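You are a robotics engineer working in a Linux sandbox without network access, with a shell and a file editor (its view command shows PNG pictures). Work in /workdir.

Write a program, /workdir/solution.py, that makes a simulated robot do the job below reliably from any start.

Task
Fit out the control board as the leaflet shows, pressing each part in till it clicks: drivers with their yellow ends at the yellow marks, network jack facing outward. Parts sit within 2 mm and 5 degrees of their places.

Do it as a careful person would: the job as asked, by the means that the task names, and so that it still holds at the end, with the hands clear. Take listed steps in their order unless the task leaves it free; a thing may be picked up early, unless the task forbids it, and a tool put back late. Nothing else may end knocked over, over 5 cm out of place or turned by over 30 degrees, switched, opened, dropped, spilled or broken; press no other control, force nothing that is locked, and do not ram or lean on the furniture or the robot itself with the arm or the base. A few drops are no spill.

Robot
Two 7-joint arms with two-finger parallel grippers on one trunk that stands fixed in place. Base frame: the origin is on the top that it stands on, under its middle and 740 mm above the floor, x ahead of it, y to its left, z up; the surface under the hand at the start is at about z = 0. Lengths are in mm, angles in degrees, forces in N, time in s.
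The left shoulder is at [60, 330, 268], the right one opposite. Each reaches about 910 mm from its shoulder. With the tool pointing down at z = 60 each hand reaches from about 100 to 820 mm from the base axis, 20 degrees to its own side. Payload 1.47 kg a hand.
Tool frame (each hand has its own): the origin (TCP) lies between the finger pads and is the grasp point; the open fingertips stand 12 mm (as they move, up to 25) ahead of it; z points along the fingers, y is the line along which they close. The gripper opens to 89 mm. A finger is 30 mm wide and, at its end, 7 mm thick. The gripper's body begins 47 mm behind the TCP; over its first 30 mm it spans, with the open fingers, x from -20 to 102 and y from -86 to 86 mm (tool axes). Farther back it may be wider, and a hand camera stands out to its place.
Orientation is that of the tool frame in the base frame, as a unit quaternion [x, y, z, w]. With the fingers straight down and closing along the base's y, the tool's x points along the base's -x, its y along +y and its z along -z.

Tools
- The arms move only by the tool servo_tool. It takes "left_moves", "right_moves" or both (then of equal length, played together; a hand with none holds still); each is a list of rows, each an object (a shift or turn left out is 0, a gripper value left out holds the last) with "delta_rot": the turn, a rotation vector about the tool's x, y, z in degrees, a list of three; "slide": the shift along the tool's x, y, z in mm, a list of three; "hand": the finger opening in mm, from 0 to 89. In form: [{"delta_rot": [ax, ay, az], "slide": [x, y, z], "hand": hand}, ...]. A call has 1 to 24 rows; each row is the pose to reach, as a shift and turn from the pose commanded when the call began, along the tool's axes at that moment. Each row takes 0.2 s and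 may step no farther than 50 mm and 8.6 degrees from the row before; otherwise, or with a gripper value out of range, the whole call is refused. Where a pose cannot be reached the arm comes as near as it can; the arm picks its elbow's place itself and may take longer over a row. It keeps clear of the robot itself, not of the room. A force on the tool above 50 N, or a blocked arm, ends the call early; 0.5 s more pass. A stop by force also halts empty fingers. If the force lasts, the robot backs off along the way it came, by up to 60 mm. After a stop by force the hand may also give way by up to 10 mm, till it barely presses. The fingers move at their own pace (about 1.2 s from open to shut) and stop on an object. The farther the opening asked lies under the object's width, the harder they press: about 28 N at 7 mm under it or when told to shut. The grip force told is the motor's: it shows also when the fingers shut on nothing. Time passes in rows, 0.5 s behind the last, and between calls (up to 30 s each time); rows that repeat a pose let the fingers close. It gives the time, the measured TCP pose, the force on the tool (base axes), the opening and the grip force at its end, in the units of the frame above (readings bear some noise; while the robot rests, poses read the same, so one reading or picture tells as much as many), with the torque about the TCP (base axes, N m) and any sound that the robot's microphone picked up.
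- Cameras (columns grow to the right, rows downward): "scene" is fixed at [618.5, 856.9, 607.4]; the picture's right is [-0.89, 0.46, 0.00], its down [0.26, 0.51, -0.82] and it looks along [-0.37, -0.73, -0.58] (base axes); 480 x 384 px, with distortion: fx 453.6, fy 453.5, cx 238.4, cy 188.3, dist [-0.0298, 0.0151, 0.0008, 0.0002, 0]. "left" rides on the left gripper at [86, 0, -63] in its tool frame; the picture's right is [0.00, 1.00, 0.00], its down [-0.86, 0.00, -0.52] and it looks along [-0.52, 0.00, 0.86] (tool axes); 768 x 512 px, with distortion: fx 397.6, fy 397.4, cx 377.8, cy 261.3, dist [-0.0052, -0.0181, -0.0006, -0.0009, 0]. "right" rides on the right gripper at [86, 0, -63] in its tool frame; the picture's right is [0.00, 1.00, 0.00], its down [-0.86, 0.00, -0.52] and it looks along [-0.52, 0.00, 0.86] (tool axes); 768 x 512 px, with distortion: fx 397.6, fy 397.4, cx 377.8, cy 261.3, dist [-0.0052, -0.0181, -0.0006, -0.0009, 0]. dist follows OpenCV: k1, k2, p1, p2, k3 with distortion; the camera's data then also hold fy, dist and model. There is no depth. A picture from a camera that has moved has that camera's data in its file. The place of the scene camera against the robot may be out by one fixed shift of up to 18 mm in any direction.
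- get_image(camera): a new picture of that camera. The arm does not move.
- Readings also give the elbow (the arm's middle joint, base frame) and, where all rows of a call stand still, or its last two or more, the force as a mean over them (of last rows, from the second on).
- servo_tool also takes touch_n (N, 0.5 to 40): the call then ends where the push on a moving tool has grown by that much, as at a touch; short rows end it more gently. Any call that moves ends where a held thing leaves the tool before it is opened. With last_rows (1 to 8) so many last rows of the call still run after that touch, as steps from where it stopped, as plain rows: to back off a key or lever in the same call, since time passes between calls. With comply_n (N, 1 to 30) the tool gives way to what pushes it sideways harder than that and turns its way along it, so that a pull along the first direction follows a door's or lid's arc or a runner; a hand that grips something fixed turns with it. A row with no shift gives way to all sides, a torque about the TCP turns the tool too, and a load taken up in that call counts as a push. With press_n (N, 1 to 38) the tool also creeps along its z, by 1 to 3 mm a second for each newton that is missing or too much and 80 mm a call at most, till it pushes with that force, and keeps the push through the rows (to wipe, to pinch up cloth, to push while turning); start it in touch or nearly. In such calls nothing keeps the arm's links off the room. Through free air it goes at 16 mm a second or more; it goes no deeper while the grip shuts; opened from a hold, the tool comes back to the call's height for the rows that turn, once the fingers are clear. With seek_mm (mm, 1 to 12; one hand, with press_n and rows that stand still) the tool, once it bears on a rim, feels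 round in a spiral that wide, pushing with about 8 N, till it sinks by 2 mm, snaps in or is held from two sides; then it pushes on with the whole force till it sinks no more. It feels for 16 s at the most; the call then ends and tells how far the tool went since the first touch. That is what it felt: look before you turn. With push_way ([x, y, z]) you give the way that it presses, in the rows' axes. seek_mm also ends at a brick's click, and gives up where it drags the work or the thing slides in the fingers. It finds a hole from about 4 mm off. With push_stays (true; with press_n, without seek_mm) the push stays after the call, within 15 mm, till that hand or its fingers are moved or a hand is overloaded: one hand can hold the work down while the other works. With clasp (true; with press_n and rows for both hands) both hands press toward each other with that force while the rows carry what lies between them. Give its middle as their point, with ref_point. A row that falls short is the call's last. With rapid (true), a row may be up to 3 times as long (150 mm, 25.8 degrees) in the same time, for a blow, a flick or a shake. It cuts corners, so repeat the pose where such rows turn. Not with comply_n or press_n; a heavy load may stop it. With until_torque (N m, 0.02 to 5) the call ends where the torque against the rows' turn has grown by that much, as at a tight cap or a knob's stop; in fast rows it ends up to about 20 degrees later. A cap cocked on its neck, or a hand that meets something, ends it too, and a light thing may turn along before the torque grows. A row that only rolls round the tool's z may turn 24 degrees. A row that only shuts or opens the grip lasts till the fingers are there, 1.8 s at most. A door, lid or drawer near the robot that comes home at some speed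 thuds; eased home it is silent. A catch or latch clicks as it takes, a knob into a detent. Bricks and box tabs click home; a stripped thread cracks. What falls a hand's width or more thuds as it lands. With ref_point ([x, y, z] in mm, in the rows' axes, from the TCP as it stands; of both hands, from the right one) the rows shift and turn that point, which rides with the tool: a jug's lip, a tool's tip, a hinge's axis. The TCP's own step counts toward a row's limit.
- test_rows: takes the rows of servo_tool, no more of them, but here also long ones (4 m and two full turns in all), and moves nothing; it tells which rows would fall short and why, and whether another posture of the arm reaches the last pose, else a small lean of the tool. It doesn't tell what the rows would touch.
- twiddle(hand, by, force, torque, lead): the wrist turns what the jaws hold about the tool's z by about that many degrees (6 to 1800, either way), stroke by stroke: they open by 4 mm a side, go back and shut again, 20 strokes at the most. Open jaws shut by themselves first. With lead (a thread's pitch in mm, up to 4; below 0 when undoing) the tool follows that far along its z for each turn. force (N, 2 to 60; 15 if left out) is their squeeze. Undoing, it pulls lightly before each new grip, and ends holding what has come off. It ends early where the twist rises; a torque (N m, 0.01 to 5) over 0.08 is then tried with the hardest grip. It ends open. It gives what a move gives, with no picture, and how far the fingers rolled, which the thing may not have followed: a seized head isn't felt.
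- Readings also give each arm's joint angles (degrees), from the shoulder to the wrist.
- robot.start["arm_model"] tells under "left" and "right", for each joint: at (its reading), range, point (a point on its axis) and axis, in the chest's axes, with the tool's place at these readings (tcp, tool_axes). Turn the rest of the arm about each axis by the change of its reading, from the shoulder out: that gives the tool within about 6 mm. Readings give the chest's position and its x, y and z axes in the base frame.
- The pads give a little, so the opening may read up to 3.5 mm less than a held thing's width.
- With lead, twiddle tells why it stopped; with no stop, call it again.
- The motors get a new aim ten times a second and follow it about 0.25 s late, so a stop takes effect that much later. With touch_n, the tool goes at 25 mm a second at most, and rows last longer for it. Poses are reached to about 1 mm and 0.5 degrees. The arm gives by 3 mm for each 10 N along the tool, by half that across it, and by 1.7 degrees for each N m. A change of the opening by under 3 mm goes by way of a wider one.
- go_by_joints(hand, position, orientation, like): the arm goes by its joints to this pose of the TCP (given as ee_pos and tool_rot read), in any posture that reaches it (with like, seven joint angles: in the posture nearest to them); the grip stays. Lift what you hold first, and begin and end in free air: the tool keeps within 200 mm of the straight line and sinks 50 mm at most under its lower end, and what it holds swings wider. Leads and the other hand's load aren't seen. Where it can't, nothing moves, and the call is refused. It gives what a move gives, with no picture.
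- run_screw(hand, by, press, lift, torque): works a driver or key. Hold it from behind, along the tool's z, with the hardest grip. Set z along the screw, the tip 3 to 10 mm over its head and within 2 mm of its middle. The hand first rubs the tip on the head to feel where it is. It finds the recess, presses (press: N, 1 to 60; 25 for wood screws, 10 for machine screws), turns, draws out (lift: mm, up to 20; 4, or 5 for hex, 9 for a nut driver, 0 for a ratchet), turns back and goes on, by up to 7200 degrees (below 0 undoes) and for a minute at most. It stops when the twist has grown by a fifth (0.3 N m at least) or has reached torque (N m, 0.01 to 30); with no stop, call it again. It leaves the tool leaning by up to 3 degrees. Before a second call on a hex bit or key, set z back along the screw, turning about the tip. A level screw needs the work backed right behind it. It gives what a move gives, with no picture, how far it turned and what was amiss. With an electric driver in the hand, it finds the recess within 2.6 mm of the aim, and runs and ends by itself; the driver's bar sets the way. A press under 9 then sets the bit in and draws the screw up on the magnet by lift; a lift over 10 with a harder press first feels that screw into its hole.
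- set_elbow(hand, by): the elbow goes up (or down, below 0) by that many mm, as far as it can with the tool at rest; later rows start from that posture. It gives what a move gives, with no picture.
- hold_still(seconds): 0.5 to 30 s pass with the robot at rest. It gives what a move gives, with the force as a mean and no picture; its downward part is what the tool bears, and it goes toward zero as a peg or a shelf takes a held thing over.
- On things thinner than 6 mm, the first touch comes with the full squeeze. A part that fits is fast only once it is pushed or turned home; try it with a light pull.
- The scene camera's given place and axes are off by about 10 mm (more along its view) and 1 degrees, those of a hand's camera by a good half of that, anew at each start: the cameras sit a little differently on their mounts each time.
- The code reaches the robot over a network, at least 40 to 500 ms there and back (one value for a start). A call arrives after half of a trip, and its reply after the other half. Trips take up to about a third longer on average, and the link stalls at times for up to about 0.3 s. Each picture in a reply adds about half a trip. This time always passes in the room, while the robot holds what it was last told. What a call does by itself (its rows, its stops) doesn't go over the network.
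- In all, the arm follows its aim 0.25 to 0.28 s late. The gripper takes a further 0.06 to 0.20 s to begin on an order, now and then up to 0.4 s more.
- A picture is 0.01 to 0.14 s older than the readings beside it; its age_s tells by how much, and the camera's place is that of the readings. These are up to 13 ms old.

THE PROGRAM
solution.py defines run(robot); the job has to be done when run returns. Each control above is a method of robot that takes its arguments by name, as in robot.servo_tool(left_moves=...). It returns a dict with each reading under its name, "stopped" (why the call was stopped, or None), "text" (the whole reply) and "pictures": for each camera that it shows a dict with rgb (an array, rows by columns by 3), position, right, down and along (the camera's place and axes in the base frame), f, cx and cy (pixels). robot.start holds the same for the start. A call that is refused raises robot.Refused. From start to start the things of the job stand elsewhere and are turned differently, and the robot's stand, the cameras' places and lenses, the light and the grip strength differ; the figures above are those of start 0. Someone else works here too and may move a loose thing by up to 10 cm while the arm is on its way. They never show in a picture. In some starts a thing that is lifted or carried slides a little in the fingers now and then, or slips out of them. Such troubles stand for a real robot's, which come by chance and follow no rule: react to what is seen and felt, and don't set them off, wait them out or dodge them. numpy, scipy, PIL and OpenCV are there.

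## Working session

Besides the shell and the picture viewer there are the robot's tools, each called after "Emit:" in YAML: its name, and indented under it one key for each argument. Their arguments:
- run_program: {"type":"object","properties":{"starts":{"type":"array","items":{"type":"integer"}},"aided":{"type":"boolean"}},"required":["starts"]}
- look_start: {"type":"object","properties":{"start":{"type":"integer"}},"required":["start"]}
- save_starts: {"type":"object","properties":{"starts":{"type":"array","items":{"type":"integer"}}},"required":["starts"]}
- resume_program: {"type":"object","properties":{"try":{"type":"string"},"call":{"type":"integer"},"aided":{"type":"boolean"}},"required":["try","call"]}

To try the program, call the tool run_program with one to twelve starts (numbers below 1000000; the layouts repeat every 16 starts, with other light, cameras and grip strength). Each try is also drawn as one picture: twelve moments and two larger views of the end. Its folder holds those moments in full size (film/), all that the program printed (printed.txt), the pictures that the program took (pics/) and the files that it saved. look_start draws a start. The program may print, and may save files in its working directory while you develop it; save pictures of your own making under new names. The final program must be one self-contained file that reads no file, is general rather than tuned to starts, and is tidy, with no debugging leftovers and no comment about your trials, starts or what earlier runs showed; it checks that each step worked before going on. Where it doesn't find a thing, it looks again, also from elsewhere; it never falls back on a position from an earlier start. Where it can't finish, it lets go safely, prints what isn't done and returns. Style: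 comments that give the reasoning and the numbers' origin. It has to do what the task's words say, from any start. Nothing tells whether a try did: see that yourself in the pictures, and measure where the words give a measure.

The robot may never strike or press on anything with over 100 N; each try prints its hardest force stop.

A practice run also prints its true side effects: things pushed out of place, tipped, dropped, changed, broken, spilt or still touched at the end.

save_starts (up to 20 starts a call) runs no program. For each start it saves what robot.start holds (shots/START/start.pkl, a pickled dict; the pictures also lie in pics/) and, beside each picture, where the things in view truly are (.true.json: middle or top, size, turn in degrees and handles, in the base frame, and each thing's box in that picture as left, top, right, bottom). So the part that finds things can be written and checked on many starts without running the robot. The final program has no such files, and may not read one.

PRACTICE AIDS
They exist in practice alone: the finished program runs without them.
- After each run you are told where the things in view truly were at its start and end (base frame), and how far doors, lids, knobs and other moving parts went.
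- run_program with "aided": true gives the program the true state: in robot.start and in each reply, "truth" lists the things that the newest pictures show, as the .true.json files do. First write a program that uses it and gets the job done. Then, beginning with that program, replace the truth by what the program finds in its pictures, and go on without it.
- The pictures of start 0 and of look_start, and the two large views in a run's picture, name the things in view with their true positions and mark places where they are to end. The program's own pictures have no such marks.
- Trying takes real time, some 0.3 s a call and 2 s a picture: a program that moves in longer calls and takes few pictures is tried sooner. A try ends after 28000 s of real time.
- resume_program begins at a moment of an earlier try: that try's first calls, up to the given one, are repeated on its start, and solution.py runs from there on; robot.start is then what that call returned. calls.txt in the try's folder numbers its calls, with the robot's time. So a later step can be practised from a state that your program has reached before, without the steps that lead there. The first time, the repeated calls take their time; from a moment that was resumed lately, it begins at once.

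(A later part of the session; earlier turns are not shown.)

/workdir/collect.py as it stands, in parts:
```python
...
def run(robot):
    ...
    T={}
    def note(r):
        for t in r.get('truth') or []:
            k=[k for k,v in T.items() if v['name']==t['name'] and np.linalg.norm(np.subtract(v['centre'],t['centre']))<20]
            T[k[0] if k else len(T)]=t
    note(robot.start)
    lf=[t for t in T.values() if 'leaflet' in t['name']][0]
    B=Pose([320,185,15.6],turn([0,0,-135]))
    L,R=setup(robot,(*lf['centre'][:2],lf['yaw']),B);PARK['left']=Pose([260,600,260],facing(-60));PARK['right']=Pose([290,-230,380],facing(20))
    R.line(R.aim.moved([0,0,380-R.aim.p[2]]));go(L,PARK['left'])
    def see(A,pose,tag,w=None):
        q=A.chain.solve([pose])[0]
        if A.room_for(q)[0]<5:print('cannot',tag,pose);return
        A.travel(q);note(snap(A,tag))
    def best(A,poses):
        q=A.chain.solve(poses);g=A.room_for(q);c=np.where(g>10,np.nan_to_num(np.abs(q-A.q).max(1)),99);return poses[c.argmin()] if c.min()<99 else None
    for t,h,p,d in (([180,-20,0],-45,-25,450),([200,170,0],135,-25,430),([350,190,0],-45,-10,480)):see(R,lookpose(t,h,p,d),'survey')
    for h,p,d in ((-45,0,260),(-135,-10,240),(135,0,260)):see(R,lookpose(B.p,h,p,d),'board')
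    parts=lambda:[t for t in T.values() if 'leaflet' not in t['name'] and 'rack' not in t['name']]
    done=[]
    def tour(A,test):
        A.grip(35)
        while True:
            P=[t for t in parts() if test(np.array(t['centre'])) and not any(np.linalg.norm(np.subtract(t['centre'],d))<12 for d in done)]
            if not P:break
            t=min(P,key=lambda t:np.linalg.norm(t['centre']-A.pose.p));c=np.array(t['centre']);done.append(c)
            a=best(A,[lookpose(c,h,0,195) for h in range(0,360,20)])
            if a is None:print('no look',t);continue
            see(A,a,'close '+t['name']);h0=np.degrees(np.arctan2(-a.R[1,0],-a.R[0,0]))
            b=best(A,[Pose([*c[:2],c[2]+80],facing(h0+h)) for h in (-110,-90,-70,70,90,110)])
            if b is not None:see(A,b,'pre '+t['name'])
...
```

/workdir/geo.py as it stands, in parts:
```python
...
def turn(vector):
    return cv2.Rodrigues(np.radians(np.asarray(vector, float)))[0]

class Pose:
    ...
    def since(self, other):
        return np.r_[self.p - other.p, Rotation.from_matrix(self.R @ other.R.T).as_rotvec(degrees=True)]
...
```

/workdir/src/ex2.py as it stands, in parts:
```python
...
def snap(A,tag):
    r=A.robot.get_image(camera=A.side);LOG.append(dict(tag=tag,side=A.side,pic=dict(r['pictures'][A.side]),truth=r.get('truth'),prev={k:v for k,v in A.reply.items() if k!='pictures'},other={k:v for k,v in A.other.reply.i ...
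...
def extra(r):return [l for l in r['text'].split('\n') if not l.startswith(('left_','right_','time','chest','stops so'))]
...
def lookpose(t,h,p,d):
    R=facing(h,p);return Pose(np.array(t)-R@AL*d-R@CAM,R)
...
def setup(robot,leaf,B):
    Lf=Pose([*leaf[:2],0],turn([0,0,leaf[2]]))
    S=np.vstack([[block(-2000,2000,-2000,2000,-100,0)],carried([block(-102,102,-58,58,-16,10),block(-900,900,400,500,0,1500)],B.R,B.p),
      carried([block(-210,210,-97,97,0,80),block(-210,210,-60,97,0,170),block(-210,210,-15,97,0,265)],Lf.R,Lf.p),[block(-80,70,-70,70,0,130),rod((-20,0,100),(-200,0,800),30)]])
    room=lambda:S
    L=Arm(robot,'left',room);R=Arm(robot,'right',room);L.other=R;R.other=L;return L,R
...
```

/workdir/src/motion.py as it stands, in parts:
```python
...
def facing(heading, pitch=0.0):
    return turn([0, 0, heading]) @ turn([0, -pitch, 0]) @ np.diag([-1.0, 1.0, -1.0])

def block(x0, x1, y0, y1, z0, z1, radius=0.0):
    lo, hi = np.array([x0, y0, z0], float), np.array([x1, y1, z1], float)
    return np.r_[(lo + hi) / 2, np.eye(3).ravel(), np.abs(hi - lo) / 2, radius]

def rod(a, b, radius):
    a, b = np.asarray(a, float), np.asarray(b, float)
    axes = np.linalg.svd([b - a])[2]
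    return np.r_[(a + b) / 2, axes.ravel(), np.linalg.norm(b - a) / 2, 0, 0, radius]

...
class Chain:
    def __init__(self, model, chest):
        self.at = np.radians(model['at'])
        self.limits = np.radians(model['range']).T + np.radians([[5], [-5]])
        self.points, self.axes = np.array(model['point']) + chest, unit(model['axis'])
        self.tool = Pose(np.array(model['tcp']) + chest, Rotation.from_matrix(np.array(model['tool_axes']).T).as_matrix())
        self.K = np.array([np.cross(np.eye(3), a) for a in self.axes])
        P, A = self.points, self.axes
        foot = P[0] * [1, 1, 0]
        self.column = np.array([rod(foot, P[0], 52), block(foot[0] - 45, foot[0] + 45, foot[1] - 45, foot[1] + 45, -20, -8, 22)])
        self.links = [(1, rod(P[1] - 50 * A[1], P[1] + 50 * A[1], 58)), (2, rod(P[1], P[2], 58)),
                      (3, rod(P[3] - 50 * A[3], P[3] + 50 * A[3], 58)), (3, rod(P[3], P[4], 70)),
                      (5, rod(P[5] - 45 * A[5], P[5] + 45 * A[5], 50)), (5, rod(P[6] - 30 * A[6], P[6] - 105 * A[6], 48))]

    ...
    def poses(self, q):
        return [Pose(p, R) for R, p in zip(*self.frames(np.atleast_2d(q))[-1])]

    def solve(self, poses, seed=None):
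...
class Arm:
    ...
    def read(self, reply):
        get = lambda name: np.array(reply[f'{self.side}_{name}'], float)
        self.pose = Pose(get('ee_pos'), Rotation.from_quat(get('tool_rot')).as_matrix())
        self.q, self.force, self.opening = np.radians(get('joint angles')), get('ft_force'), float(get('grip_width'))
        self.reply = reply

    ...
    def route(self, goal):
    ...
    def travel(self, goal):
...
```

View /workdir/runs/013_start0/film.png

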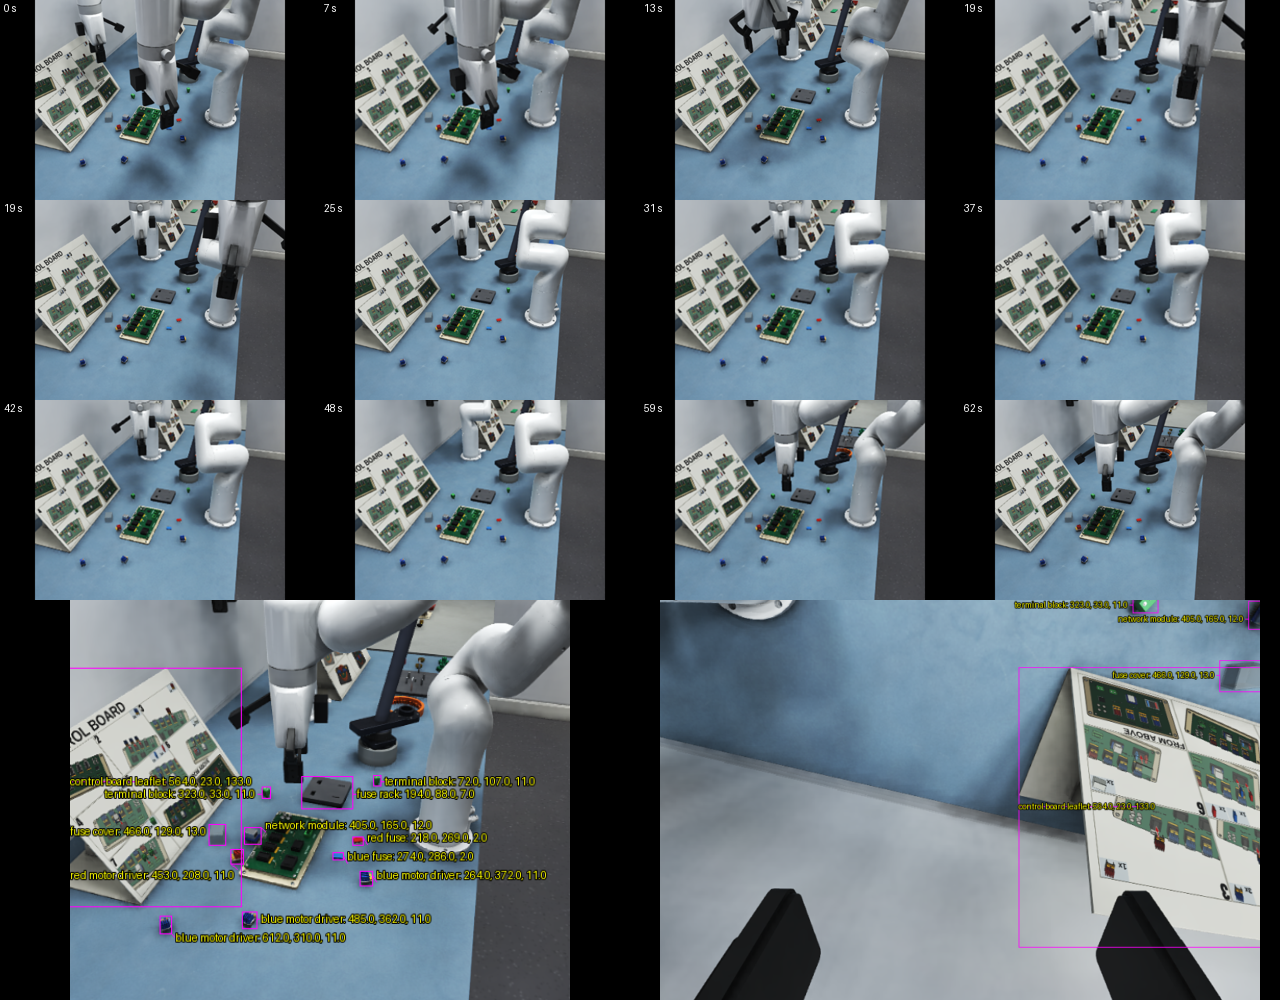

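```bash
cd /workdir
python - <<'E'
s=open('src/motion.py').read()
s=s.replace("(1, rod(P[1] - 50 * A[1], P[1] + 50 * A[1], 58))","(1, rod(P[1] - 70 * A[1], P[1] + 70 * A[1], 60))")
open('src/motion.py','w').write(s)
s=open('src/ex2.py').read()
s=s.replace("[block(-80,70,-70,70,0,130),rod((-20,0,100),(-200,0,800),30)]","[block(-15,15,-15,15,-30,8,36),block(-45,42,-32,32,38,88),block(-105,70,-28,28,86,105),rod((-15,0,102),(-150,0,780),25)]")
open('src/ex2.py','w').write(s)
s=open('collect.py').read()
s=s.replace("PARK['right']=Pose([290,-230,380],facing(20))","PARK['right']=Pose([283,-174,390],facing(-120))")
s=s.replace("        A.travel(q);note(snap(A,tag))","        try:A.travel(q)\n        except Trouble as e:print(tag,e,extra(A.reply));A.aim=A.pose\n        note(snap(A,tag))")
s=s.replace("([200,170,0],135,-25,430)","([180,170,0],170,-15,430)")
s=s.replace("a=best(A,[lookpose(c,h,0,195) for h in range(0,360,20)])","a=best(A,[lookpose(c,h,0,195) for h in range(0,360,20)]) or best(A,[lookpose(c,h,p,200) for h in range(0,360,20) for p in (-20,15)])")
s=s.replace("for h in (-110,-90,-70,70,90,110)])","for h in (-110,-90,-70,70,90,110)]) or best(A,[lookpose(c,h0+h,p,220) for h in (-70,-50,50,70) for p in (-20,0,15)])")
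open('collect.py','w').write(s);open('solution.py','w').write(s)
E
```

```text
(no output)
```

Emit:
run_program:
  starts: [1,2,3,4,5,6,7,9,10,11,12,13]
  aided: true

```text
start 1: the program ran to its end; ended at 105 s after 70 calls; force stops 0; side effects: none; picture: runs/014_start1/film.png
truly, at the start (base frame, mm): blue motor driver middle [452.0, 512.0, 11.0], turned 69.0 degrees; blue motor driver middle [414.0, 321.0, 11.0], turned 98.0 degrees; blue motor driver middle [578.0, 197.0, 11.0], turned -42.0 degrees; red motor driver middle [506.0, 330.0, 11.0], turned -149.0 degrees; network module middle [454.0, 113.0, 12.0], turned 101.0 degrees; red fuse middle [402.0, 60.0, 2.0], turned 98.0 degrees; blue fuse middle [407.0, 151.0, 2.0], turned -60.0 degrees; fuse cover middle [293.0, -48.0, 13.0], turned -28.0 degrees; terminal block middle [221.0, 350.0, 11.0], turned -6.0 degrees; terminal block middle [528.0, 217.0, 11.0], turned -162.0 degrees; control board leaflet middle [572.0, 1.0, 133.0], turned -135.0 degrees; fuse rack middle [194.0, 88.0, 7.0], turned -135.0 degrees
truly, at the end (base frame, mm): blue motor driver middle [452.0, 512.0, 11.0], turned 69.0 degrees; blue motor driver middle [414.0, 321.0, 11.0], turned 98.0 degrees; blue motor driver middle [578.0, 197.0, 11.0], turned -42.0 degrees; red motor driver middle [506.0, 330.0, 11.0], turned -149.0 degrees; network module middle [454.0, 113.0, 12.0], turned 101.0 degrees; red fuse middle [402.0, 60.0, 2.0], turned 98.0 degrees; blue fuse middle [407.0, 151.0, 2.0], turned -60.0 degrees; fuse cover middle [293.0, -48.0, 13.0], turned -28.0 degrees; terminal block middle [221.0, 350.0, 11.0], turned -6.0 degrees; terminal block middle [528.0, 217.0, 11.0],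 turned -162.0 degrees; fuse rack middle [194.0, 88.0, 7.0], turned -135.0 degrees
  go left [-53.5 -27.4   0.  137.5  -0.   69.8  66.5] [ 2.1 -0.2 -1.7  0.4 -0.7 -0.3  0.6] [ 0.  -0.7 -1.1] 3.4
  go right [ 35.  -37.9   0.  123.2  -0.   94.7 -25. ] [-34.7  -4.3  20.2  -0.9  13.7   2.8 -17.5] [-1.  1.  3.] 51.4

start 2: the program crashed; ended at 51 s after 31 calls; force stops 0; side effects: none; picture: runs/014_start2/film.png
truly, at the start (base frame, mm): blue motor driver middle [279.0, 417.0, 11.0], turned 14.0 degrees; blue motor driver middle [269.0, 306.0, 11.0], turned 53.0 degrees; blue motor driver middle [558.0, 325.0, 11.0], turned -3.0 degrees; red motor driver middle [571.0, 269.0, 11.0], turned -169.0 degrees; network module middle [502.0, 390.0, 12.0], turned -35.0 degrees; red fuse middle [559.0, 206.0, 2.0], turned 173.0 degrees; blue fuse middle [423.0, 48.0, 2.0], turned -30.0 degrees; fuse cover middle [154.0, 239.0, 13.0], turned -47.0 degrees; terminal block middle [465.0, 151.0, 11.0], turned -20.0 degrees; terminal block middle [321.0, -4.0, 11.0], turned -155.0 degrees; control board leaflet middle [572.0, 1.0, 133.0], turned -135.0 degrees; fuse rack middle [194.0, 88.0, 7.0], turned -135.0 degrees
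truly, at the end (base frame, mm): blue motor driver middle [279.0, 417.0, 11.0], turned 14.0 degrees; blue motor driver middle [269.0, 306.0, 11.0], turned 53.0 degrees; blue motor driver middle [558.0, 325.0, 11.0], turned -3.0 degrees; red motor driver middle [571.0, 269.0, 11.0], turned -169.0 degrees; network module middle [502.0, 390.0, 12.0], turned -35.0 degrees; red fuse middle [559.0, 206.0, 2.0], turned 173.0 degrees; blue fuse middle [423.0, 48.0, 2.0], turned -30.0 degrees; fuse cover middle [154.0, 239.0, 13.0], turned -47.0 degrees; terminal block middle [465.0, 151.0, 11.0], turned -20.0 degrees; terminal block middle [321.0, -4.0, 11.0], turned -155.0 degrees; control board leaflet middle [572.0, 1.0, 133.0], turned -135.0 degrees; fuse rack middle [194.0, 88.0, 7.0], turned -135.0 degrees
  go left [-53.5 -27.4   0.  137.6  -0.   69.8  66.5] [ 5.2 -0.  -4.7  0.2 -2.1 -0.2  1.7] [-1.2  0.6 -2. ] 3.8
Traceback (most recent call last):
  File "solution.py", line 39, in run
    go(R,PARK['right'])
    ~~^^^^^^^^^^^^^^^^^
  File "/workdir/src/ex2.py", line 14, in go
    A.travel(q);print('  go',A.side,np.degrees(q),np.degrees(A.q-q),A.pose.since(pose)[:3],A.reply['time']);return True
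    ~~~~~~~~^^^
  File "/workdir/src/motion.py", line 234, in travel
    raise Trouble(f'the {self.side} arm stopped on its way {miss} {reply["stopped"]}')
motion.Trouble: the right arm stopped on its way [  7.7  22.3 -15.4  -2.   -2.3   4.3] stopped in row 9 (right hand): the arm was blocked; the commanded pose is now the measured one

start 3: the program ran to its end; ended at 108 s after 70 calls; force stops 0; side effects: none; picture: runs/014_start3/film.png
truly, at the start (base frame, mm): blue motor driver middle [454.0, 416.0, 11.0], turned -4.0 degrees; blue motor driver middle [502.0, 340.0, 11.0], turned 78.0 degrees; blue motor driver middle [485.0, 290.0, 11.0], turned -162.0 degrees; red motor driver middle [561.0, 287.0, 11.0], turned -13.0 degrees; network module middle [366.0, 547.0, 12.0], turned 71.0 degrees; red fuse middle [246.0, -103.0, 2.0], turned -67.0 degrees; blue fuse middle [390.0, 11.0, 2.0], turned -12.0 degrees; fuse cover middle [434.0, 92.0, 13.0], turned -67.0 degrees; terminal block middle [238.0, 268.0, 11.0], turned -99.0 degrees; terminal block middle [385.0, 117.0, 11.0], turned -35.0 degrees; control board leaflet middle [561.0, -27.0, 133.0], turned -135.0 degrees; fuse rack middle [194.0, 88.0, 7.0], turned -135.0 degrees
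truly, at the end (base frame, mm): blue motor driver middle [454.0, 416.0, 11.0], turned -4.0 degrees; blue motor driver middle [502.0, 340.0, 11.0], turned 78.0 degrees; blue motor driver middle [485.0, 290.0, 11.0], turned -162.0 degrees; red motor driver middle [561.0, 287.0, 11.0], turned -13.0 degrees; network module middle [366.0, 547.0, 12.0], turned 71.0 degrees; red fuse middle [246.0, -103.0, 2.0], turned -67.0 degrees; terminal block middle [238.0, 268.0, 11.0], turned -99.0 degrees; control board leaflet middle [561.0, -27.0, 133.0], turned -135.0 degrees
  go left [-53.5 -27.4   0.  137.6   0.   69.8  66.5] [ 4.  -0.2 -3.3  0.1 -1.6  0.   1.5] [-0.2 -0.8  0. ] 3.6
  go right [ 35.  -37.9   0.  123.2  -0.   94.7 -25. ] [-31.5  -3.6  18.5  -0.4  12.5   2.  -16. ] [-0.8  1.3  1.1] 55.4

start 4: the program ran to its end; ended at 117 s after 71 calls; force stops 0; side effects: none; picture: runs/014_start4/film.png
truly, at the start (base frame, mm): blue motor driver middle [572.0, 487.0, 11.0], turned 150.0 degrees; blue motor driver middle [327.0, 434.0, 11.0], turned 174.0 degrees; blue motor driver middle [584.0, 366.0, 11.0], turned 38.0 degrees; red motor driver middle [293.0, 371.0, 11.0], turned -127.0 degrees; network module middle [392.0, 147.0, 12.0], turned 16.0 degrees; red fuse middle [192.0, 283.0, 2.0], turned 74.0 degrees; blue fuse middle [90.0, 60.0, 2.0], turned -64.0 degrees; fuse cover middle [510.0, 259.0, 13.0], turned 81.0 degrees; terminal block middle [278.0, 128.0, 8.0], turned 46.0 degrees; terminal block middle [359.0, 90.0, 11.0], turned 104.0 degrees; control board leaflet middle [559.0, 6.0, 133.0], turned -134.0 degrees; fuse rack middle [240.0, 76.0, 7.0], turned -128.0 degrees
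truly, at the end (base frame, mm): blue motor driver middle [572.0, 487.0, 11.0], turned 150.0 degrees; blue motor driver middle [327.0, 434.0, 11.0], turned 174.0 degrees; blue motor driver middle [584.0, 366.0, 11.0], turned 38.0 degrees; red motor driver middle [293.0, 371.0, 11.0], turned -127.0 degrees; network module middle [392.0, 147.0, 12.0], turned 16.0 degrees; red fuse middle [192.0, 283.0, 2.0], turned 74.0 degrees; blue fuse middle [90.0, 60.0, 2.0], turned -64.0 degrees; fuse cover middle [510.0, 259.0, 13.0], turned 81.0 degrees; terminal block middle [278.0, 128.0, 8.0], turned 46.0 degrees; terminal block middle [359.0, 90.0, 11.0], turned 104.0 degrees; control board leaflet middle [559.0, 6.0, 133.0], turned -134.0 degrees; fuse rack middle [240.0, 76.0, 7.0], turned -128.0 degrees
  go left [-53.5 -27.4   0.  137.6   0.   69.8  66.5] [ 16.5  -1.1 -14.1   0.   -6.8   0.5   6.3] [-0.6 -0.6  0.1] 3.8
close ring gear the right arm finds no clear way ["right joints allow a turn about the tool's z of: [160.0, -120.0]"]
pre ring gear the right arm finds no clear way ["right joints allow a turn about the tool's z of: [160.0, -120.0]"]
  go right [ 35.  -37.9   0.  123.2  -0.   94.7 -25. ] [-6.8 -0.5  4.   0.4  2.5 -0.1 -3.3] [ 0.  -1.  -1.2] 61.4

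start 5: the program ran to its end; ended at 115 s after 71 calls; force stops 0; side effects: none; picture: runs/014_start5/film.png
truly, at the start (base frame, mm): blue motor driver middle [384.0, 237.0, 11.0], turned -131.0 degrees; blue motor driver middle [275.0, 293.0, 11.0], turned -78.0 degrees; blue motor driver middle [509.0, 241.0, 11.0], turned 113.0 degrees; red motor driver middle [470.0, 176.0, 11.0], turned 158.0 degrees; network module middle [381.0, 97.0, 12.0], turned 16.0 degrees; red fuse middle [277.0, 209.0, 18.0], turned -68.0 degrees; blue fuse middle [218.0, 141.0, 18.0], turned -117.0 degrees; fuse cover middle [351.0, 5.0, 13.0], turned -55.0 degrees; terminal block middle [276.0, 0.0, 11.0], turned 154.0 degrees; terminal block middle [337.0, 105.0, 7.0], turned -51.0 degrees; control board leaflet middle [506.0, -64.0, 133.0], turned -135.0 degrees
truly, at the end (base frame, mm): blue motor driver middle [384.0, 237.0, 11.0], turned -131.0 degrees; blue motor driver middle [275.0, 293.0, 11.0], turned -78.0 degrees; blue motor driver middle [509.0, 241.0, 11.0], turned 113.0 degrees; red motor driver middle [470.0, 176.0, 11.0], turned 158.0 degrees; network module middle [381.0, 97.0, 12.0], turned 16.0 degrees; red fuse middle [277.0, 209.0, 18.0], turned -68.0 degrees; blue fuse middle [218.0, 141.0, 18.0], turned -117.0 degrees; fuse cover middle [351.0, 5.0, 13.0], turned -55.0 degrees; terminal block middle [276.0, 0.0, 11.0], turned 154.0 degrees; terminal block middle [337.0, 105.0, 7.0], turned -51.0 degrees; fuse rack middle [124.0, 18.0, 7.0], turned -135.0 degrees; control board leaflet middle [506.0, -64.0, 133.0], turned -135.0 degrees
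  go left [-53.5 -27.4   0.  137.6  -0.   69.8  66.5] [ 9.  -0.5 -7.8  0.2 -3.6 -0.1  3.1] [-0.6  0.   0.1] 3.8
  go right [ 34.9 -38.    0.  123.2   0.   94.7 -25.1] [-2.7  0.1  1.7  0.1  1.  -0.2 -1.4] [ 0.8  0.7 -0.6] 70.2

start 6: the program ran to its end; ended at 108 s after 69 calls; force stops 0; side effects: none; picture: runs/014_start6/film.png
truly, at the start (base frame, mm): blue motor driver middle [522.0, 299.0, 11.0], turned 112.0 degrees; blue motor driver middle [521.0, 153.0, 11.0], turned -120.0 degrees; blue motor driver middle [554.0, 221.0, 11.0], turned 51.0 degrees; red motor driver middle [474.0, 204.0, 11.0], turned -90.0 degrees; network module middle [297.0, 73.0, 12.0], turned 51.0 degrees; red fuse middle [331.0, 320.0, 2.0], turned 163.0 degrees; blue fuse middle [363.0, 298.0, 18.0], turned -47.0 degrees; fuse cover middle [396.0, 104.0, 13.0], turned -118.0 degrees; terminal block middle [259.0, 322.0, 11.0], turned -16.0 degrees; terminal block middle [246.0, 270.0, 11.0], turned 84.0 degrees; control board leaflet middle [583.0, -2.0, 133.0], turned -136.0 degrees; fuse rack middle [194.0, 88.0, 7.0], turned -135.0 degrees
truly, at the end (base frame, mm): blue motor driver middle [522.0, 299.0, 11.0], turned 112.0 degrees; blue motor driver middle [521.0, 153.0, 11.0], turned -120.0 degrees; blue motor driver middle [554.0, 221.0, 11.0], turned 51.0 degrees; red motor driver middle [474.0, 204.0, 11.0], turned -90.0 degrees; network module middle [297.0, 73.0, 12.0], turned 51.0 degrees; red fuse middle [331.0, 320.0, 2.0], turned 163.0 degrees; blue fuse middle [363.0, 298.0, 18.0], turned -47.0 degrees; fuse cover middle [396.0, 104.0, 13.0], turned -118.0 degrees; terminal block middle [259.0, 322.0, 11.0], turned -16.0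 degrees; terminal block middle [246.0, 270.0, 11.0], turned 84.0 degrees; control board leaflet middle [583.0, -2.0, 133.0], turned -136.0 degrees; fuse rack middle [194.0, 88.0, 7.0], turned -135.0 degrees
  go left [-53.5 -27.4   0.  137.6   0.   69.8  66.5] [ 20.7  -1.8 -17.5   0.1  -8.8   0.8   8.2] [-0.7 -1.1 -0.1] 3.6
  go right [ 35.  -37.9   0.  123.2  -0.   94.7 -25. ] [ 5.7 -0.2 -3.7  0.2 -2.2 -0.2  2.6] [ 1.1  0.  -0.7] 44.9

start 7: the program ran to its end; ended at 115 s after 70 calls; force stops 0; side effects: none; picture: runs/014_start7/film.png
truly, at the start (base frame, mm): blue motor driver middle [420.0, 440.0, 11.0], turned 69.0 degrees; blue motor driver middle [304.0, 319.0, 11.0], turned -146.0 degrees; blue motor driver middle [482.0, 314.0, 11.0], turned -100.0 degrees; red motor driver middle [452.0, 275.0, 11.0], turned -129.0 degrees; network module middle [245.0, 405.0, 12.0], turned 13.0 degrees; red fuse middle [287.0, 147.0, 18.0], turned -17.0 degrees; blue fuse middle [370.0, 181.0, 18.0], turned -114.0 degrees; fuse cover middle [188.0, -103.0, 13.0], turned 129.0 degrees; terminal block middle [241.0, 1.0, 11.0], turned -5.0 degrees; terminal block middle [122.0, 166.0, 11.0], turned -135.0 degrees; control board leaflet middle [520.0, -37.0, 133.0], turned -138.0 degrees; fuse rack middle [124.0, 18.0, 7.0], turned -135.0 degrees
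truly, at the end (base frame, mm): blue motor driver middle [420.0, 440.0, 11.0], turned 69.0 degrees; blue motor driver middle [304.0, 319.0, 11.0], turned -146.0 degrees; blue motor driver middle [482.0, 314.0, 11.0], turned -100.0 degrees; red motor driver middle [452.0, 275.0, 11.0], turned -129.0 degrees; network module middle [245.0, 405.0, 12.0], turned 13.0 degrees; blue fuse middle [370.0, 181.0, 18.0], turned -114.0 degrees; fuse cover middle [188.0, -103.0, 13.0], turned 129.0 degrees; terminal block middle [241.0, 1.0, 11.0], turned -5.0 degrees; terminal block middle [122.0, 166.0, 11.0], turned -135.0 degrees; control board leaflet middle [520.0, -37.0, 133.0], turned -138.0 degrees; fuse rack middle [124.0, 18.0, 7.0], turned -135.0 degrees
  go left [-53.5 -27.4   0.  137.6   0.   69.8  66.5] [ 3.9  0.1 -3.3 -0.  -1.6  0.   1.4] [ 0.2  0.  -0.6] 3.9
  go right [ 35.  -38.    0.  123.3   0.   94.7 -25. ] [ 0.2  0.2 -0.2 -0.2 -0.   0.1  0.2] [ 0.  -0.2 -0.4] 63.7

start 9: the program ran to its end; ended at 134 s after 76 calls; force stops 0; side effects: none; picture: runs/014_start9/film.png
truly, at the start (base frame, mm): blue motor driver middle [442.0, 426.0, 11.0], turned -10.0 degrees; blue motor driver middle [514.0, 322.0, 11.0], turned -42.0 degrees; blue motor driver middle [341.0, 401.0, 11.0], turned -39.0 degrees; red motor driver middle [422.0, 377.0, 11.0], turned 86.0 degrees; network module middle [385.0, 436.0, 12.0], turned -63.0 degrees; red fuse middle [451.0, 129.0, 2.0], turned 9.0 degrees; blue fuse middle [415.0, 210.0, 18.0], turned -172.0 degrees; fuse cover middle [398.0, 96.0, 13.0], turned 48.0 degrees; control board leaflet middle [585.0, 21.0, 133.0], turned -136.0 degrees; fuse rack middle [194.0, 88.0, 7.0], turned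 -135.0 degrees
truly, at the end (base frame, mm): blue motor driver middle [341.0, 401.0, 11.0], turned -39.0 degrees; red fuse middle [451.0, 129.0, 2.0], turned 9.0 degrees; blue fuse middle [415.0, 210.0, 18.0], turned -172.0 degrees; fuse cover middle [398.0, 96.0, 13.0], turned 48.0 degrees; terminal block middle [76.0, -2.0, 11.0], turned -30.0 degrees; terminal block middle [203.0, 269.0, 11.0], turned -21.0 degrees; fuse rack middle [194.0, 88.0, 7.0], turned -135.0 degrees; control board leaflet middle [585.0, 21.0, 133.0], turned -136.0 degrees
  go left [-53.5 -27.4   0.  137.6  -0.   69.8  66.6] [ 3.7 -0.2 -3.   0.1 -1.5  0.1  1.4] [-0.1 -1.5 -0.1] 4.0
close ring gear the right arm finds no clear way ["right joints allow a turn about the tool's z of: [100.0, -340.0]"]
pre ring gear the right arm finds no clear way ["right joints allow a turn about the tool's z of: [100.0, -340.0]"]
  go right [ 35.  -37.9   0.  123.2  -0.   94.7 -25. ] [-2.2  0.1  0.9 -0.3  1.1  0.1 -1.2] [1.2 0.3 1.2] 68.7

start 10: the program ran to its end; ended at 107 s after 69 calls; force stops 0; side effects: none; picture: runs/014_start10/film.png
truly, at the start (base frame, mm): blue motor driver middle [660.0, 323.0, 11.0], turned -11.0 degrees; blue motor driver middle [515.0, 193.0, 11.0], turned -87.0 degrees; blue motor driver middle [638.0, 237.0, 11.0], turned 128.0 degrees; red motor driver middle [529.0, 351.0, 11.0], turned 139.0 degrees; network module middle [527.0, 252.0, 12.0], turned -127.0 degrees; red fuse middle [234.0, 159.0, 9.0], turned -105.0 degrees; blue fuse middle [331.0, 108.0, 8.0], turned 118.0 degrees; fuse cover middle [293.0, 323.0, 13.0], turned 172.0 degrees; terminal block middle [133.0, 237.0, 11.0], turned 43.0 degrees; terminal block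 middle [422.0, 66.0, 11.0], turned 134.0 degrees; control board leaflet middle [516.0, -42.0, 133.0], turned -139.0 degrees; fuse rack middle [194.0, 88.0, 7.0], turned -135.0 degrees
truly, at the end (base frame, mm): blue motor driver middle [660.0, 323.0, 11.0], turned -11.0 degrees; blue motor driver middle [515.0, 193.0, 11.0], turned -87.0 degrees; blue motor driver middle [638.0, 237.0, 11.0], turned 128.0 degrees; red motor driver middle [529.0, 351.0, 11.0], turned 139.0 degrees; network module middle [527.0, 252.0, 12.0], turned -127.0 degrees; red fuse middle [234.0, 159.0, 9.0], turned -105.0 degrees; blue fuse middle [331.0, 108.0, 8.0], turned 118.0 degrees; fuse cover middle [293.0, 323.0, 13.0], turned 172.0 degrees; terminal block middle [133.0, 237.0, 11.0], turned 43.0 degrees; terminal block middle [422.0, 66.0, 11.0], turned 134.0 degrees; control board leaflet middle [516.0, -42.0, 133.0], turned -139.0 degrees
  go left [-53.5 -27.4   0.  137.6  -0.   69.8  66.5] [ 4.6 -0.1 -4.   0.1 -1.8 -0.2  1.5] [-0.3  0.6 -0.5] 3.5
  go right [ 35.  -38.    0.  123.3  -0.   94.7 -25. ] [-5.7 -0.   3.3 -0.2  2.2  0.1 -3.2] [ 0.4 -0.2  0.5] 49.2

start 11: the program ran to its end; ended at 108 s after 73 calls; force stops 0; side effects: none; picture: runs/014_start11/film.png
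truly, at the start (base frame, mm): blue motor driver middle [402.0, 186.0, 11.0], turned 3.0 degrees; blue motor driver middle [315.0, 334.0, 11.0], turned 19.0 degrees; blue motor driver middle [419.0, 269.0, 11.0], turned 132.0 degrees; red motor driver middle [334.0, 85.0, 11.0], turned -89.0 degrees; network module middle [373.0, 123.0, 12.0], turned -55.0 degrees; blue fuse middle [168.0, -113.0, 2.0], turned 107.0 degrees; fuse cover middle [244.0, -79.0, 13.0], turned -82.0 degrees; terminal block middle [212.0, -38.0, 11.0], turned -134.0 degrees; terminal block middle [176.0, 207.0, 11.0], turned 106.0 degrees; control board leaflet middle [510.0, 31.0, 133.0], turned -134.0 degrees; fuse rack middle [124.0, 18.0, 7.0], turned -135.0 degrees
truly, at the end (base frame, mm): blue motor driver middle [402.0, 186.0, 11.0], turned 3.0 degrees; blue motor driver middle [315.0, 334.0, 11.0], turned 19.0 degrees; blue motor driver middle [419.0, 269.0, 11.0], turned 132.0 degrees; blue fuse middle [168.0, -113.0, 2.0], turned 107.0 degrees; fuse cover middle [244.0, -79.0, 13.0], turned -82.0 degrees; terminal block middle [212.0, -38.0, 11.0], turned -134.0 degrees; terminal block middle [176.0, 207.0, 11.0], turned 106.0 degrees; control board leaflet middle [510.0, 31.0, 133.0], turned -134.0 degrees; fuse rack middle [124.0, 18.0, 7.0], turned -135.0 degrees
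  go left [-53.5 -27.4   0.  137.6   0.   69.8  66.5] [-0.2 -0.3  0.2  0.2  0.2  0.1 -0.2] [-0.7 -1.5  0.1] 3.6
close red fuse the right arm stopped on its way [71.4 -7.4 52.9 -0.8  7.2 -4.9] None ['right hand out of reach, approached as far as the arm can: row 4 (row 4: the arm would meet the other arm; short by 8.0 mm and 1.0 degrees)', "right joints allow a turn about the tool's z of: [80.0, 0.0]"]
  go right [ 35.  -37.9   0.  123.2   0.   94.8 -25. ] [-4.8 -0.9  2.5  0.6  1.9  0.  -2.8] [-1.5 -3.4 -0.5] 75.4

start 12: the program ran to its end; ended at 120 s after 70 calls; force stops 0; side effects: none; picture: runs/014_start12/film.png
truly, at the start (base frame, mm): blue motor driver middle [433.0, 381.0, 11.0], turned 40.0 degrees; blue motor driver middle [359.0, 466.0, 11.0], turned -64.0 degrees; blue motor driver middle [501.0, 449.0, 11.0], turned -64.0 degrees; red motor driver middle [557.0, 328.0, 11.0], turned 120.0 degrees; network module middle [516.0, 296.0, 12.0], turned 167.0 degrees; red fuse middle [356.0, 294.0, 18.0], turned -143.0 degrees; blue fuse middle [169.0, 189.0, 2.0], turned 70.0 degrees; terminal block middle [429.0, 121.0, 11.0], turned 45.0 degrees; control board leaflet middle [539.0, -35.0, 133.0], turned -133.0 degrees; fuse rack middle [194.0, 88.0, 7.0], turned -135.0 degrees
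truly, at the end (base frame, mm): blue motor driver middle [433.0, 381.0, 11.0], turned 40.0 degrees; blue motor driver middle [359.0, 466.0, 11.0], turned -64.0 degrees; blue motor driver middle [501.0, 449.0, 11.0], turned -64.0 degrees; red motor driver middle [557.0, 328.0, 11.0], turned 120.0 degrees; network module middle [516.0, 296.0, 12.0], turned 167.0 degrees; red fuse middle [356.0, 294.0, 18.0], turned -143.0 degrees; blue fuse middle [169.0, 189.0, 2.0], turned 70.0 degrees; fuse cover middle [207.0, -39.0, 13.0], turned -52.0 degrees; terminal block middle [429.0, 121.0, 11.0], turned 45.0 degrees; terminal block middle [272.0, 53.0, 11.0], turned -81.0 degrees; control board leaflet middle [539.0, -35.0, 133.0], turned -133.0 degrees
  go left [-53.4 -27.4   0.  137.6  -0.   69.8  66.6] [-2.8 -0.4  2.5 -0.   1.3  0.3 -1. ] [ 0.3 -2.   1.3] 4.2
  go right [ 34.9 -38.    0.  123.3   0.   94.7 -25.1] [11.  -0.5 -6.5 -0.1 -4.1  0.3  5.7] [-0.8  0.5  0.2] 62.4

start 13: the program ran to its end; ended at 133 s after 74 calls; force stops 0; side effects: none; picture: runs/014_start13/film.png
truly, at the start (base frame, mm): blue motor driver middle [498.0, 254.0, 11.0], turned 1.0 degrees; blue motor driver middle [273.0, 277.0, 11.0], turned -57.0 degrees; blue motor driver middle [534.0, 215.0, 11.0], turned 63.0 degrees; red motor driver middle [472.0, 217.0, 11.0], turned 36.0 degrees; network module middle [317.0, 67.0, 12.0], turned 135.0 degrees; red fuse middle [200.0, 31.0, 2.0], turned 36.0 degrees; blue fuse middle [260.0, -13.0, 2.0], turned 42.0 degrees; fuse cover middle [387.0, 49.0, 13.0], turned -154.0 degrees; terminal block middle [173.0, -88.0, 11.0], turned 101.0 degrees; terminal block middle [99.0, -147.0, 11.0], turned -10.0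 degrees; control board leaflet middle [536.0, -31.0, 133.0], turned -136.0 degrees; fuse rack middle [124.0, 18.0, 7.0], turned -135.0 degrees
truly, at the end (base frame, mm): blue motor driver middle [498.0, 254.0, 11.0], turned 1.0 degrees; blue motor driver middle [534.0, 215.0, 11.0], turned 63.0 degrees; red motor driver middle [472.0, 217.0, 11.0], turned 36.0 degrees; network module middle [317.0, 67.0, 12.0], turned 135.0 degrees; red fuse middle [200.0, 31.0, 2.0], turned 36.0 degrees; blue fuse middle [260.0, -13.0, 2.0], turned 42.0 degrees; fuse cover middle [387.0, 49.0, 13.0], turned -154.0 degrees; terminal block middle [173.0, -88.0, 11.0], turned 101.0 degrees; terminal block middle [99.0, -147.0, 11.0], turned -10.0 degrees; control board leaflet middle [536.0, -31.0, 133.0], turned -136.0 degrees
  go left [-53.5 -27.4   0.  137.6   0.   69.8  66.5] [ 33.1  -4.  -27.5  -0.4 -14.8   2.   14. ] [-0.1  0.3  0.4] 11.3
close ring gear the right arm finds no clear way ["right joints allow a turn about the tool's z of: [210.0, -270.0]"]
pre ring gear the right arm finds no clear way ["right joints allow a turn about the tool's z of: [210.0, -270.0]"]
  go right [ 35.  -38.    0.  123.2   0.   94.7 -25. ] [-10.3  -0.3   6.2  -0.5   4.    0.4  -5.3] [0.3 0.6 3.4] 84.5
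```

```bash
cd /workdir
tail -n 6 runs/014_start2/calls.txt; python - <<'E'
import pickle
D=pickle.load(open('/workdir/runs/014_start2/log.pkl','rb'))['log']
for e in D[-4:]:print(e['tag'],e['prev']['time'],e['prev']['right_ee_pos'],e['prev']['right_tool_rot'],e['prev']['right_joint angles'],e['prev']['right_elbow'])
E
cat > solution.py <<'E'
def run(robot):
    print(robot.start['text'][:1500])
E
```

```text
26 44.3 s servo_tool
27 44.4 s get_image
28 47.0 s servo_tool
29 47.1 s get_image
30 48.1 s servo_tool
31 50.7 s servo_tool
close blue fuse 38.3 [435.4, 58.0, 105.0] [0.94, 0.341, 0.0, 0.002] [3.0, 30.9, 48.6, 108.6, -28.8, 53.6, 25.4] [236.4, -280.2, 502.1]
pre blue fuse 41.2 [423.0, 49.0, 82.6] [0.572, 0.82, 0.001, -0.001] [-7.1, 38.2, 60.1, 112.4, -41.3, 54.1, -36.4] [266.9, -310.5, 478.6]
close terminal block 44.3 [331.7, 5.8, 114.5] [0.94, 0.34, -0.001, 0.0] [-16.8, 6.9, 68.2, 134.2, -9.2, 43.7, 18.1] [125.7, -297.7, 557.3]
pre terminal block 47.0 [320.8, -4.3, 91.2] [0.572, 0.82, 0.002, 0.002] [-28.4, 17.0, 79.6, 137.7, -25.8, 41.9, -39.7] [167.4, -328.9, 546.2]
```

Emit:
resume_program:
  try: "014_start2"
  call: 31

```text
start 2: the program ran to its end; ended at 51 s after 0 calls; force stops 0; side effects: none; picture: runs/015_start2/film.png
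truly, at the start (base frame, mm): blue motor driver middle [279.0, 417.0, 11.0], turned 14.0 degrees; blue motor driver middle [269.0, 306.0, 11.0], turned 53.0 degrees; blue motor driver middle [558.0, 325.0, 11.0], turned -3.0 degrees; red motor driver middle [571.0, 269.0, 11.0], turned -169.0 degrees; network module middle [502.0, 390.0, 12.0], turned -35.0 degrees; red fuse middle [559.0, 206.0, 2.0], turned 173.0 degrees; blue fuse middle [423.0, 48.0, 2.0], turned -30.0 degrees; fuse cover middle [154.0, 239.0, 13.0], turned -47.0 degrees; terminal block middle [465.0, 151.0, 11.0], turned -20.0 degrees; terminal block middle [321.0, -4.0, 11.0], turned -155.0 degrees; control board leaflet middle [572.0, 1.0, 133.0], turned -135.0 degrees; fuse rack middle [194.0, 88.0, 7.0], turned -135.0 degrees
truly, at the end (base frame, mm): blue motor driver middle [279.0, 417.0, 11.0], turned 14.0 degrees; blue motor driver middle [269.0, 306.0, 11.0], turned 53.0 degrees; blue motor driver middle [558.0, 325.0, 11.0], turned -3.0 degrees; red motor driver middle [571.0, 269.0, 11.0], turned -169.0 degrees; network module middle [502.0, 390.0, 12.0], turned -35.0 degrees; red fuse middle [559.0, 206.0, 2.0], turned 173.0 degrees; blue fuse middle [423.0, 48.0, 2.0], turned -30.0 degrees; fuse cover middle [154.0, 239.0, 13.0], turned -47.0 degrees; terminal block middle [465.0, 151.0, 11.0], turned -20.0 degrees; terminal block middle [321.0, -4.0, 11.0], turned -155.0 degrees; control board leaflet middle [572.0, 1.0, 133.0], turned -135.0 degrees; fuse rack middle [194.0, 88.0, 7.0], turned -135.0 degrees
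time: 50.7
left_ee_pos: [258.9, 600.6, 258.3]
left_tool_rot: [0.499, 0.867, -0.001, 0.001]
left_ft_force: [0.0, 0.1, 0.8]
left_wrist_torque: [0.02, 0.0, -0.01]
left_grip_width: 88.8
left_grasp_force: 0.2
left_joint angles: [-48.3, -27.4, -4.7, 137.8, -2.1, 69.6, 68.5]
left_elbow: [-2.9, 266.3, 550.2]
right_ee_pos: [290.9, -151.3, 374.5]
right_tool_rot: [0.846, 0.532, 0.009, 0.025]
right_ft_force: [0.2, 0.3, 0.3]
right_wrist_torque: [0.01, 0.02, 0.03]
right_grip_width: 34.6
right_grasp_force: 0.0
right_joint angles: [-84.3, 46.7, 147.9, 122.8, -26.0, 99.3, 4.1]
right_elbow: [105.6, -506.8, 500.9]
right joints allow a turn about the tool's z of: [190.0, -240.0]
the right forearm leant on something, up to 30 N
chest position: [-0.1, -0.0, 267.8]
chest axes: [[1.0, -0.0001, 0.0001], [0.0001, 1.0, 0.0], [-0.0001, 0.0, 1.0]]
stops so far: 1
stopped in row 9 (right hand): the arm was blocked; the commanded pose is now the measured one
```

View /workdir/runs/014_start2/film.png

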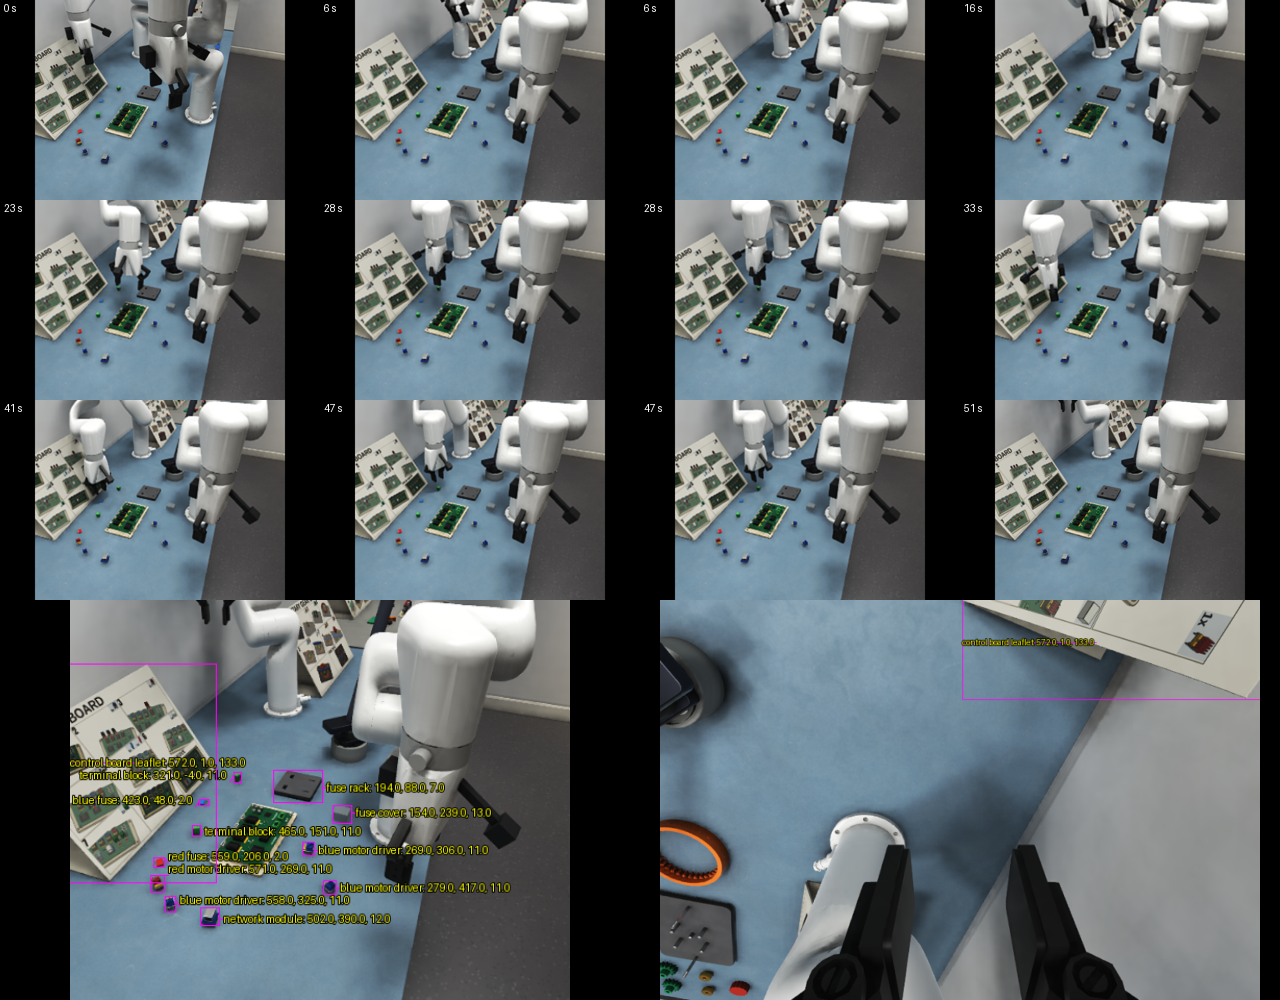

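```bash
cd /workdir
cat > solution.py <<'E'
import sys; sys.path[:0]=['/workdir','/workdir/src']
from ex2 import *
def run(robot):
    B=Pose([353.6,219.6,15.6],turn([0,0,-135]))
    if 'arm_model' not in robot.start:robot.start['arm_model']=pickle.load(open('/workdir/shots/2/start.pkl','rb'))['arm_model']
    L,R=setup(robot,(572,1,-135),B)
    def st(t):print(t,R.reply['time'],np.degrees(R.q),R.reply['right_elbow'],R.pose.since(R.aim),extra(R.reply)[-1:])
    def el():R.read(robot.set_elbow(hand='right',by=200));st('elbow')
    def gj(P):
        q=R.chain.solve([P])[0];dq=np.degrees(np.abs(q-R.q))
        try:R.read(robot.go_by_joints(hand='right',position=P.p.tolist(),orientation=Rotation.from_matrix(P.R).as_quat().tolist(),like=np.degrees(q).tolist()));R.aim=P;st(f'joints {dq}')
        except robot.Refused as e:print(e,dq)
    st('0');el();el()
    P=[Pose([283,-174,390],facing(-120)),Pose([350,220,100],facing(135)),Pose([350,220,100],facing(-45)),Pose([200,0,100],facing(100)),Pose([420,50,100],facing(-100)),Pose([150,-100,100],facing(170)),Pose([283,-174,390],facing(-120))]
    for p in P:R.travel(R.chain.solve([p])[0]);st('servo');el()
    for p in P[1:]:
        for c in R.route(R.chain.solve([p])[0]):gj(R.chain.poses(c)[0])
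E
```

```text
(no output)
```

Emit:
resume_program:
  try: "014_start2"
  call: 30

```text
start 2: the program crashed; ended at 54 s after 3 calls; force stops 0; side effects: none; picture: runs/016_start2/film.png
truly, at the start (base frame, mm): blue motor driver middle [279.0, 417.0, 11.0], turned 14.0 degrees; blue motor driver middle [269.0, 306.0, 11.0], turned 53.0 degrees; blue motor driver middle [558.0, 325.0, 11.0], turned -3.0 degrees; red motor driver middle [571.0, 269.0, 11.0], turned -169.0 degrees; network module middle [502.0, 390.0, 12.0], turned -35.0 degrees; red fuse middle [559.0, 206.0, 2.0], turned 173.0 degrees; blue fuse middle [423.0, 48.0, 2.0], turned -30.0 degrees; fuse cover middle [154.0, 239.0, 13.0], turned -47.0 degrees; terminal block middle [465.0, 151.0, 11.0], turned -20.0 degrees; terminal block middle [321.0, -4.0, 11.0], turned -155.0 degrees; control board leaflet middle [572.0, 1.0, 133.0], turned -135.0 degrees; fuse rack middle [194.0, 88.0, 7.0], turned -135.0 degrees
truly, at the end (base frame, mm): blue motor driver middle [279.0, 417.0, 11.0], turned 14.0 degrees; blue motor driver middle [269.0, 306.0, 11.0], turned 53.0 degrees; blue motor driver middle [558.0, 325.0, 11.0], turned -3.0 degrees; red motor driver middle [571.0, 269.0, 11.0], turned -169.0 degrees; network module middle [502.0, 390.0, 12.0], turned -35.0 degrees; red fuse middle [559.0, 206.0, 2.0], turned 173.0 degrees; blue fuse middle [423.0, 48.0, 2.0], turned -30.0 degrees; fuse cover middle [154.0, 239.0, 13.0], turned -47.0 degrees; terminal block middle [465.0, 151.0, 11.0], turned -20.0 degrees; terminal block middle [321.0, -4.0, 11.0], turned -155.0 degrees
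0 48.1 [-46.1  16.3  99.  136.2 -22.2  48.4 -41.7] [148.6, -345.8, 551.9] [0. 0. 0. 0. 0. 0.] ["right joints allow a turn about the tool's z of: [230.0, -160.0]"]
elbow 49.1 [-49.2  12.2 101.5 136.4 -16.8  47.3 -45.8] [130.4, -336.0, 556.2] [ 0.3 -0.5 -0.4 -0.1  0.2 -0. ] ['right hand out of reach, approached as far as the arm can: row 1']
elbow 50.3 [-66.9   5.1 118.7 136.8  -6.7  45.8 -53.4] [103.3, -314.5, 559.6] [ 0.1 -0.3 -0.4 -0.1  0.2 -0. ] ['right hand out of reach, approached as far as the arm can: row 1']
Traceback (most recent call last):
  File "solution.py", line 15, in run
    for p in P:R.travel(R.chain.solve([p])[0]);st('servo');el()
               ~~~~~~~~^^^^^^^^^^^^^^^^^^^^^^^
  File "/workdir/src/motion.py", line 234, in travel
    raise Trouble(f'the {self.side} arm stopped on its way {miss} {reply["stopped"]}')
motion.Trouble: the right arm stopped on its way [ 5.   5.  -1.5 -0.2 -0.9  0.3] stopped in row 16 (right hand): the arm was blocked; the commanded pose is now the measured one
```

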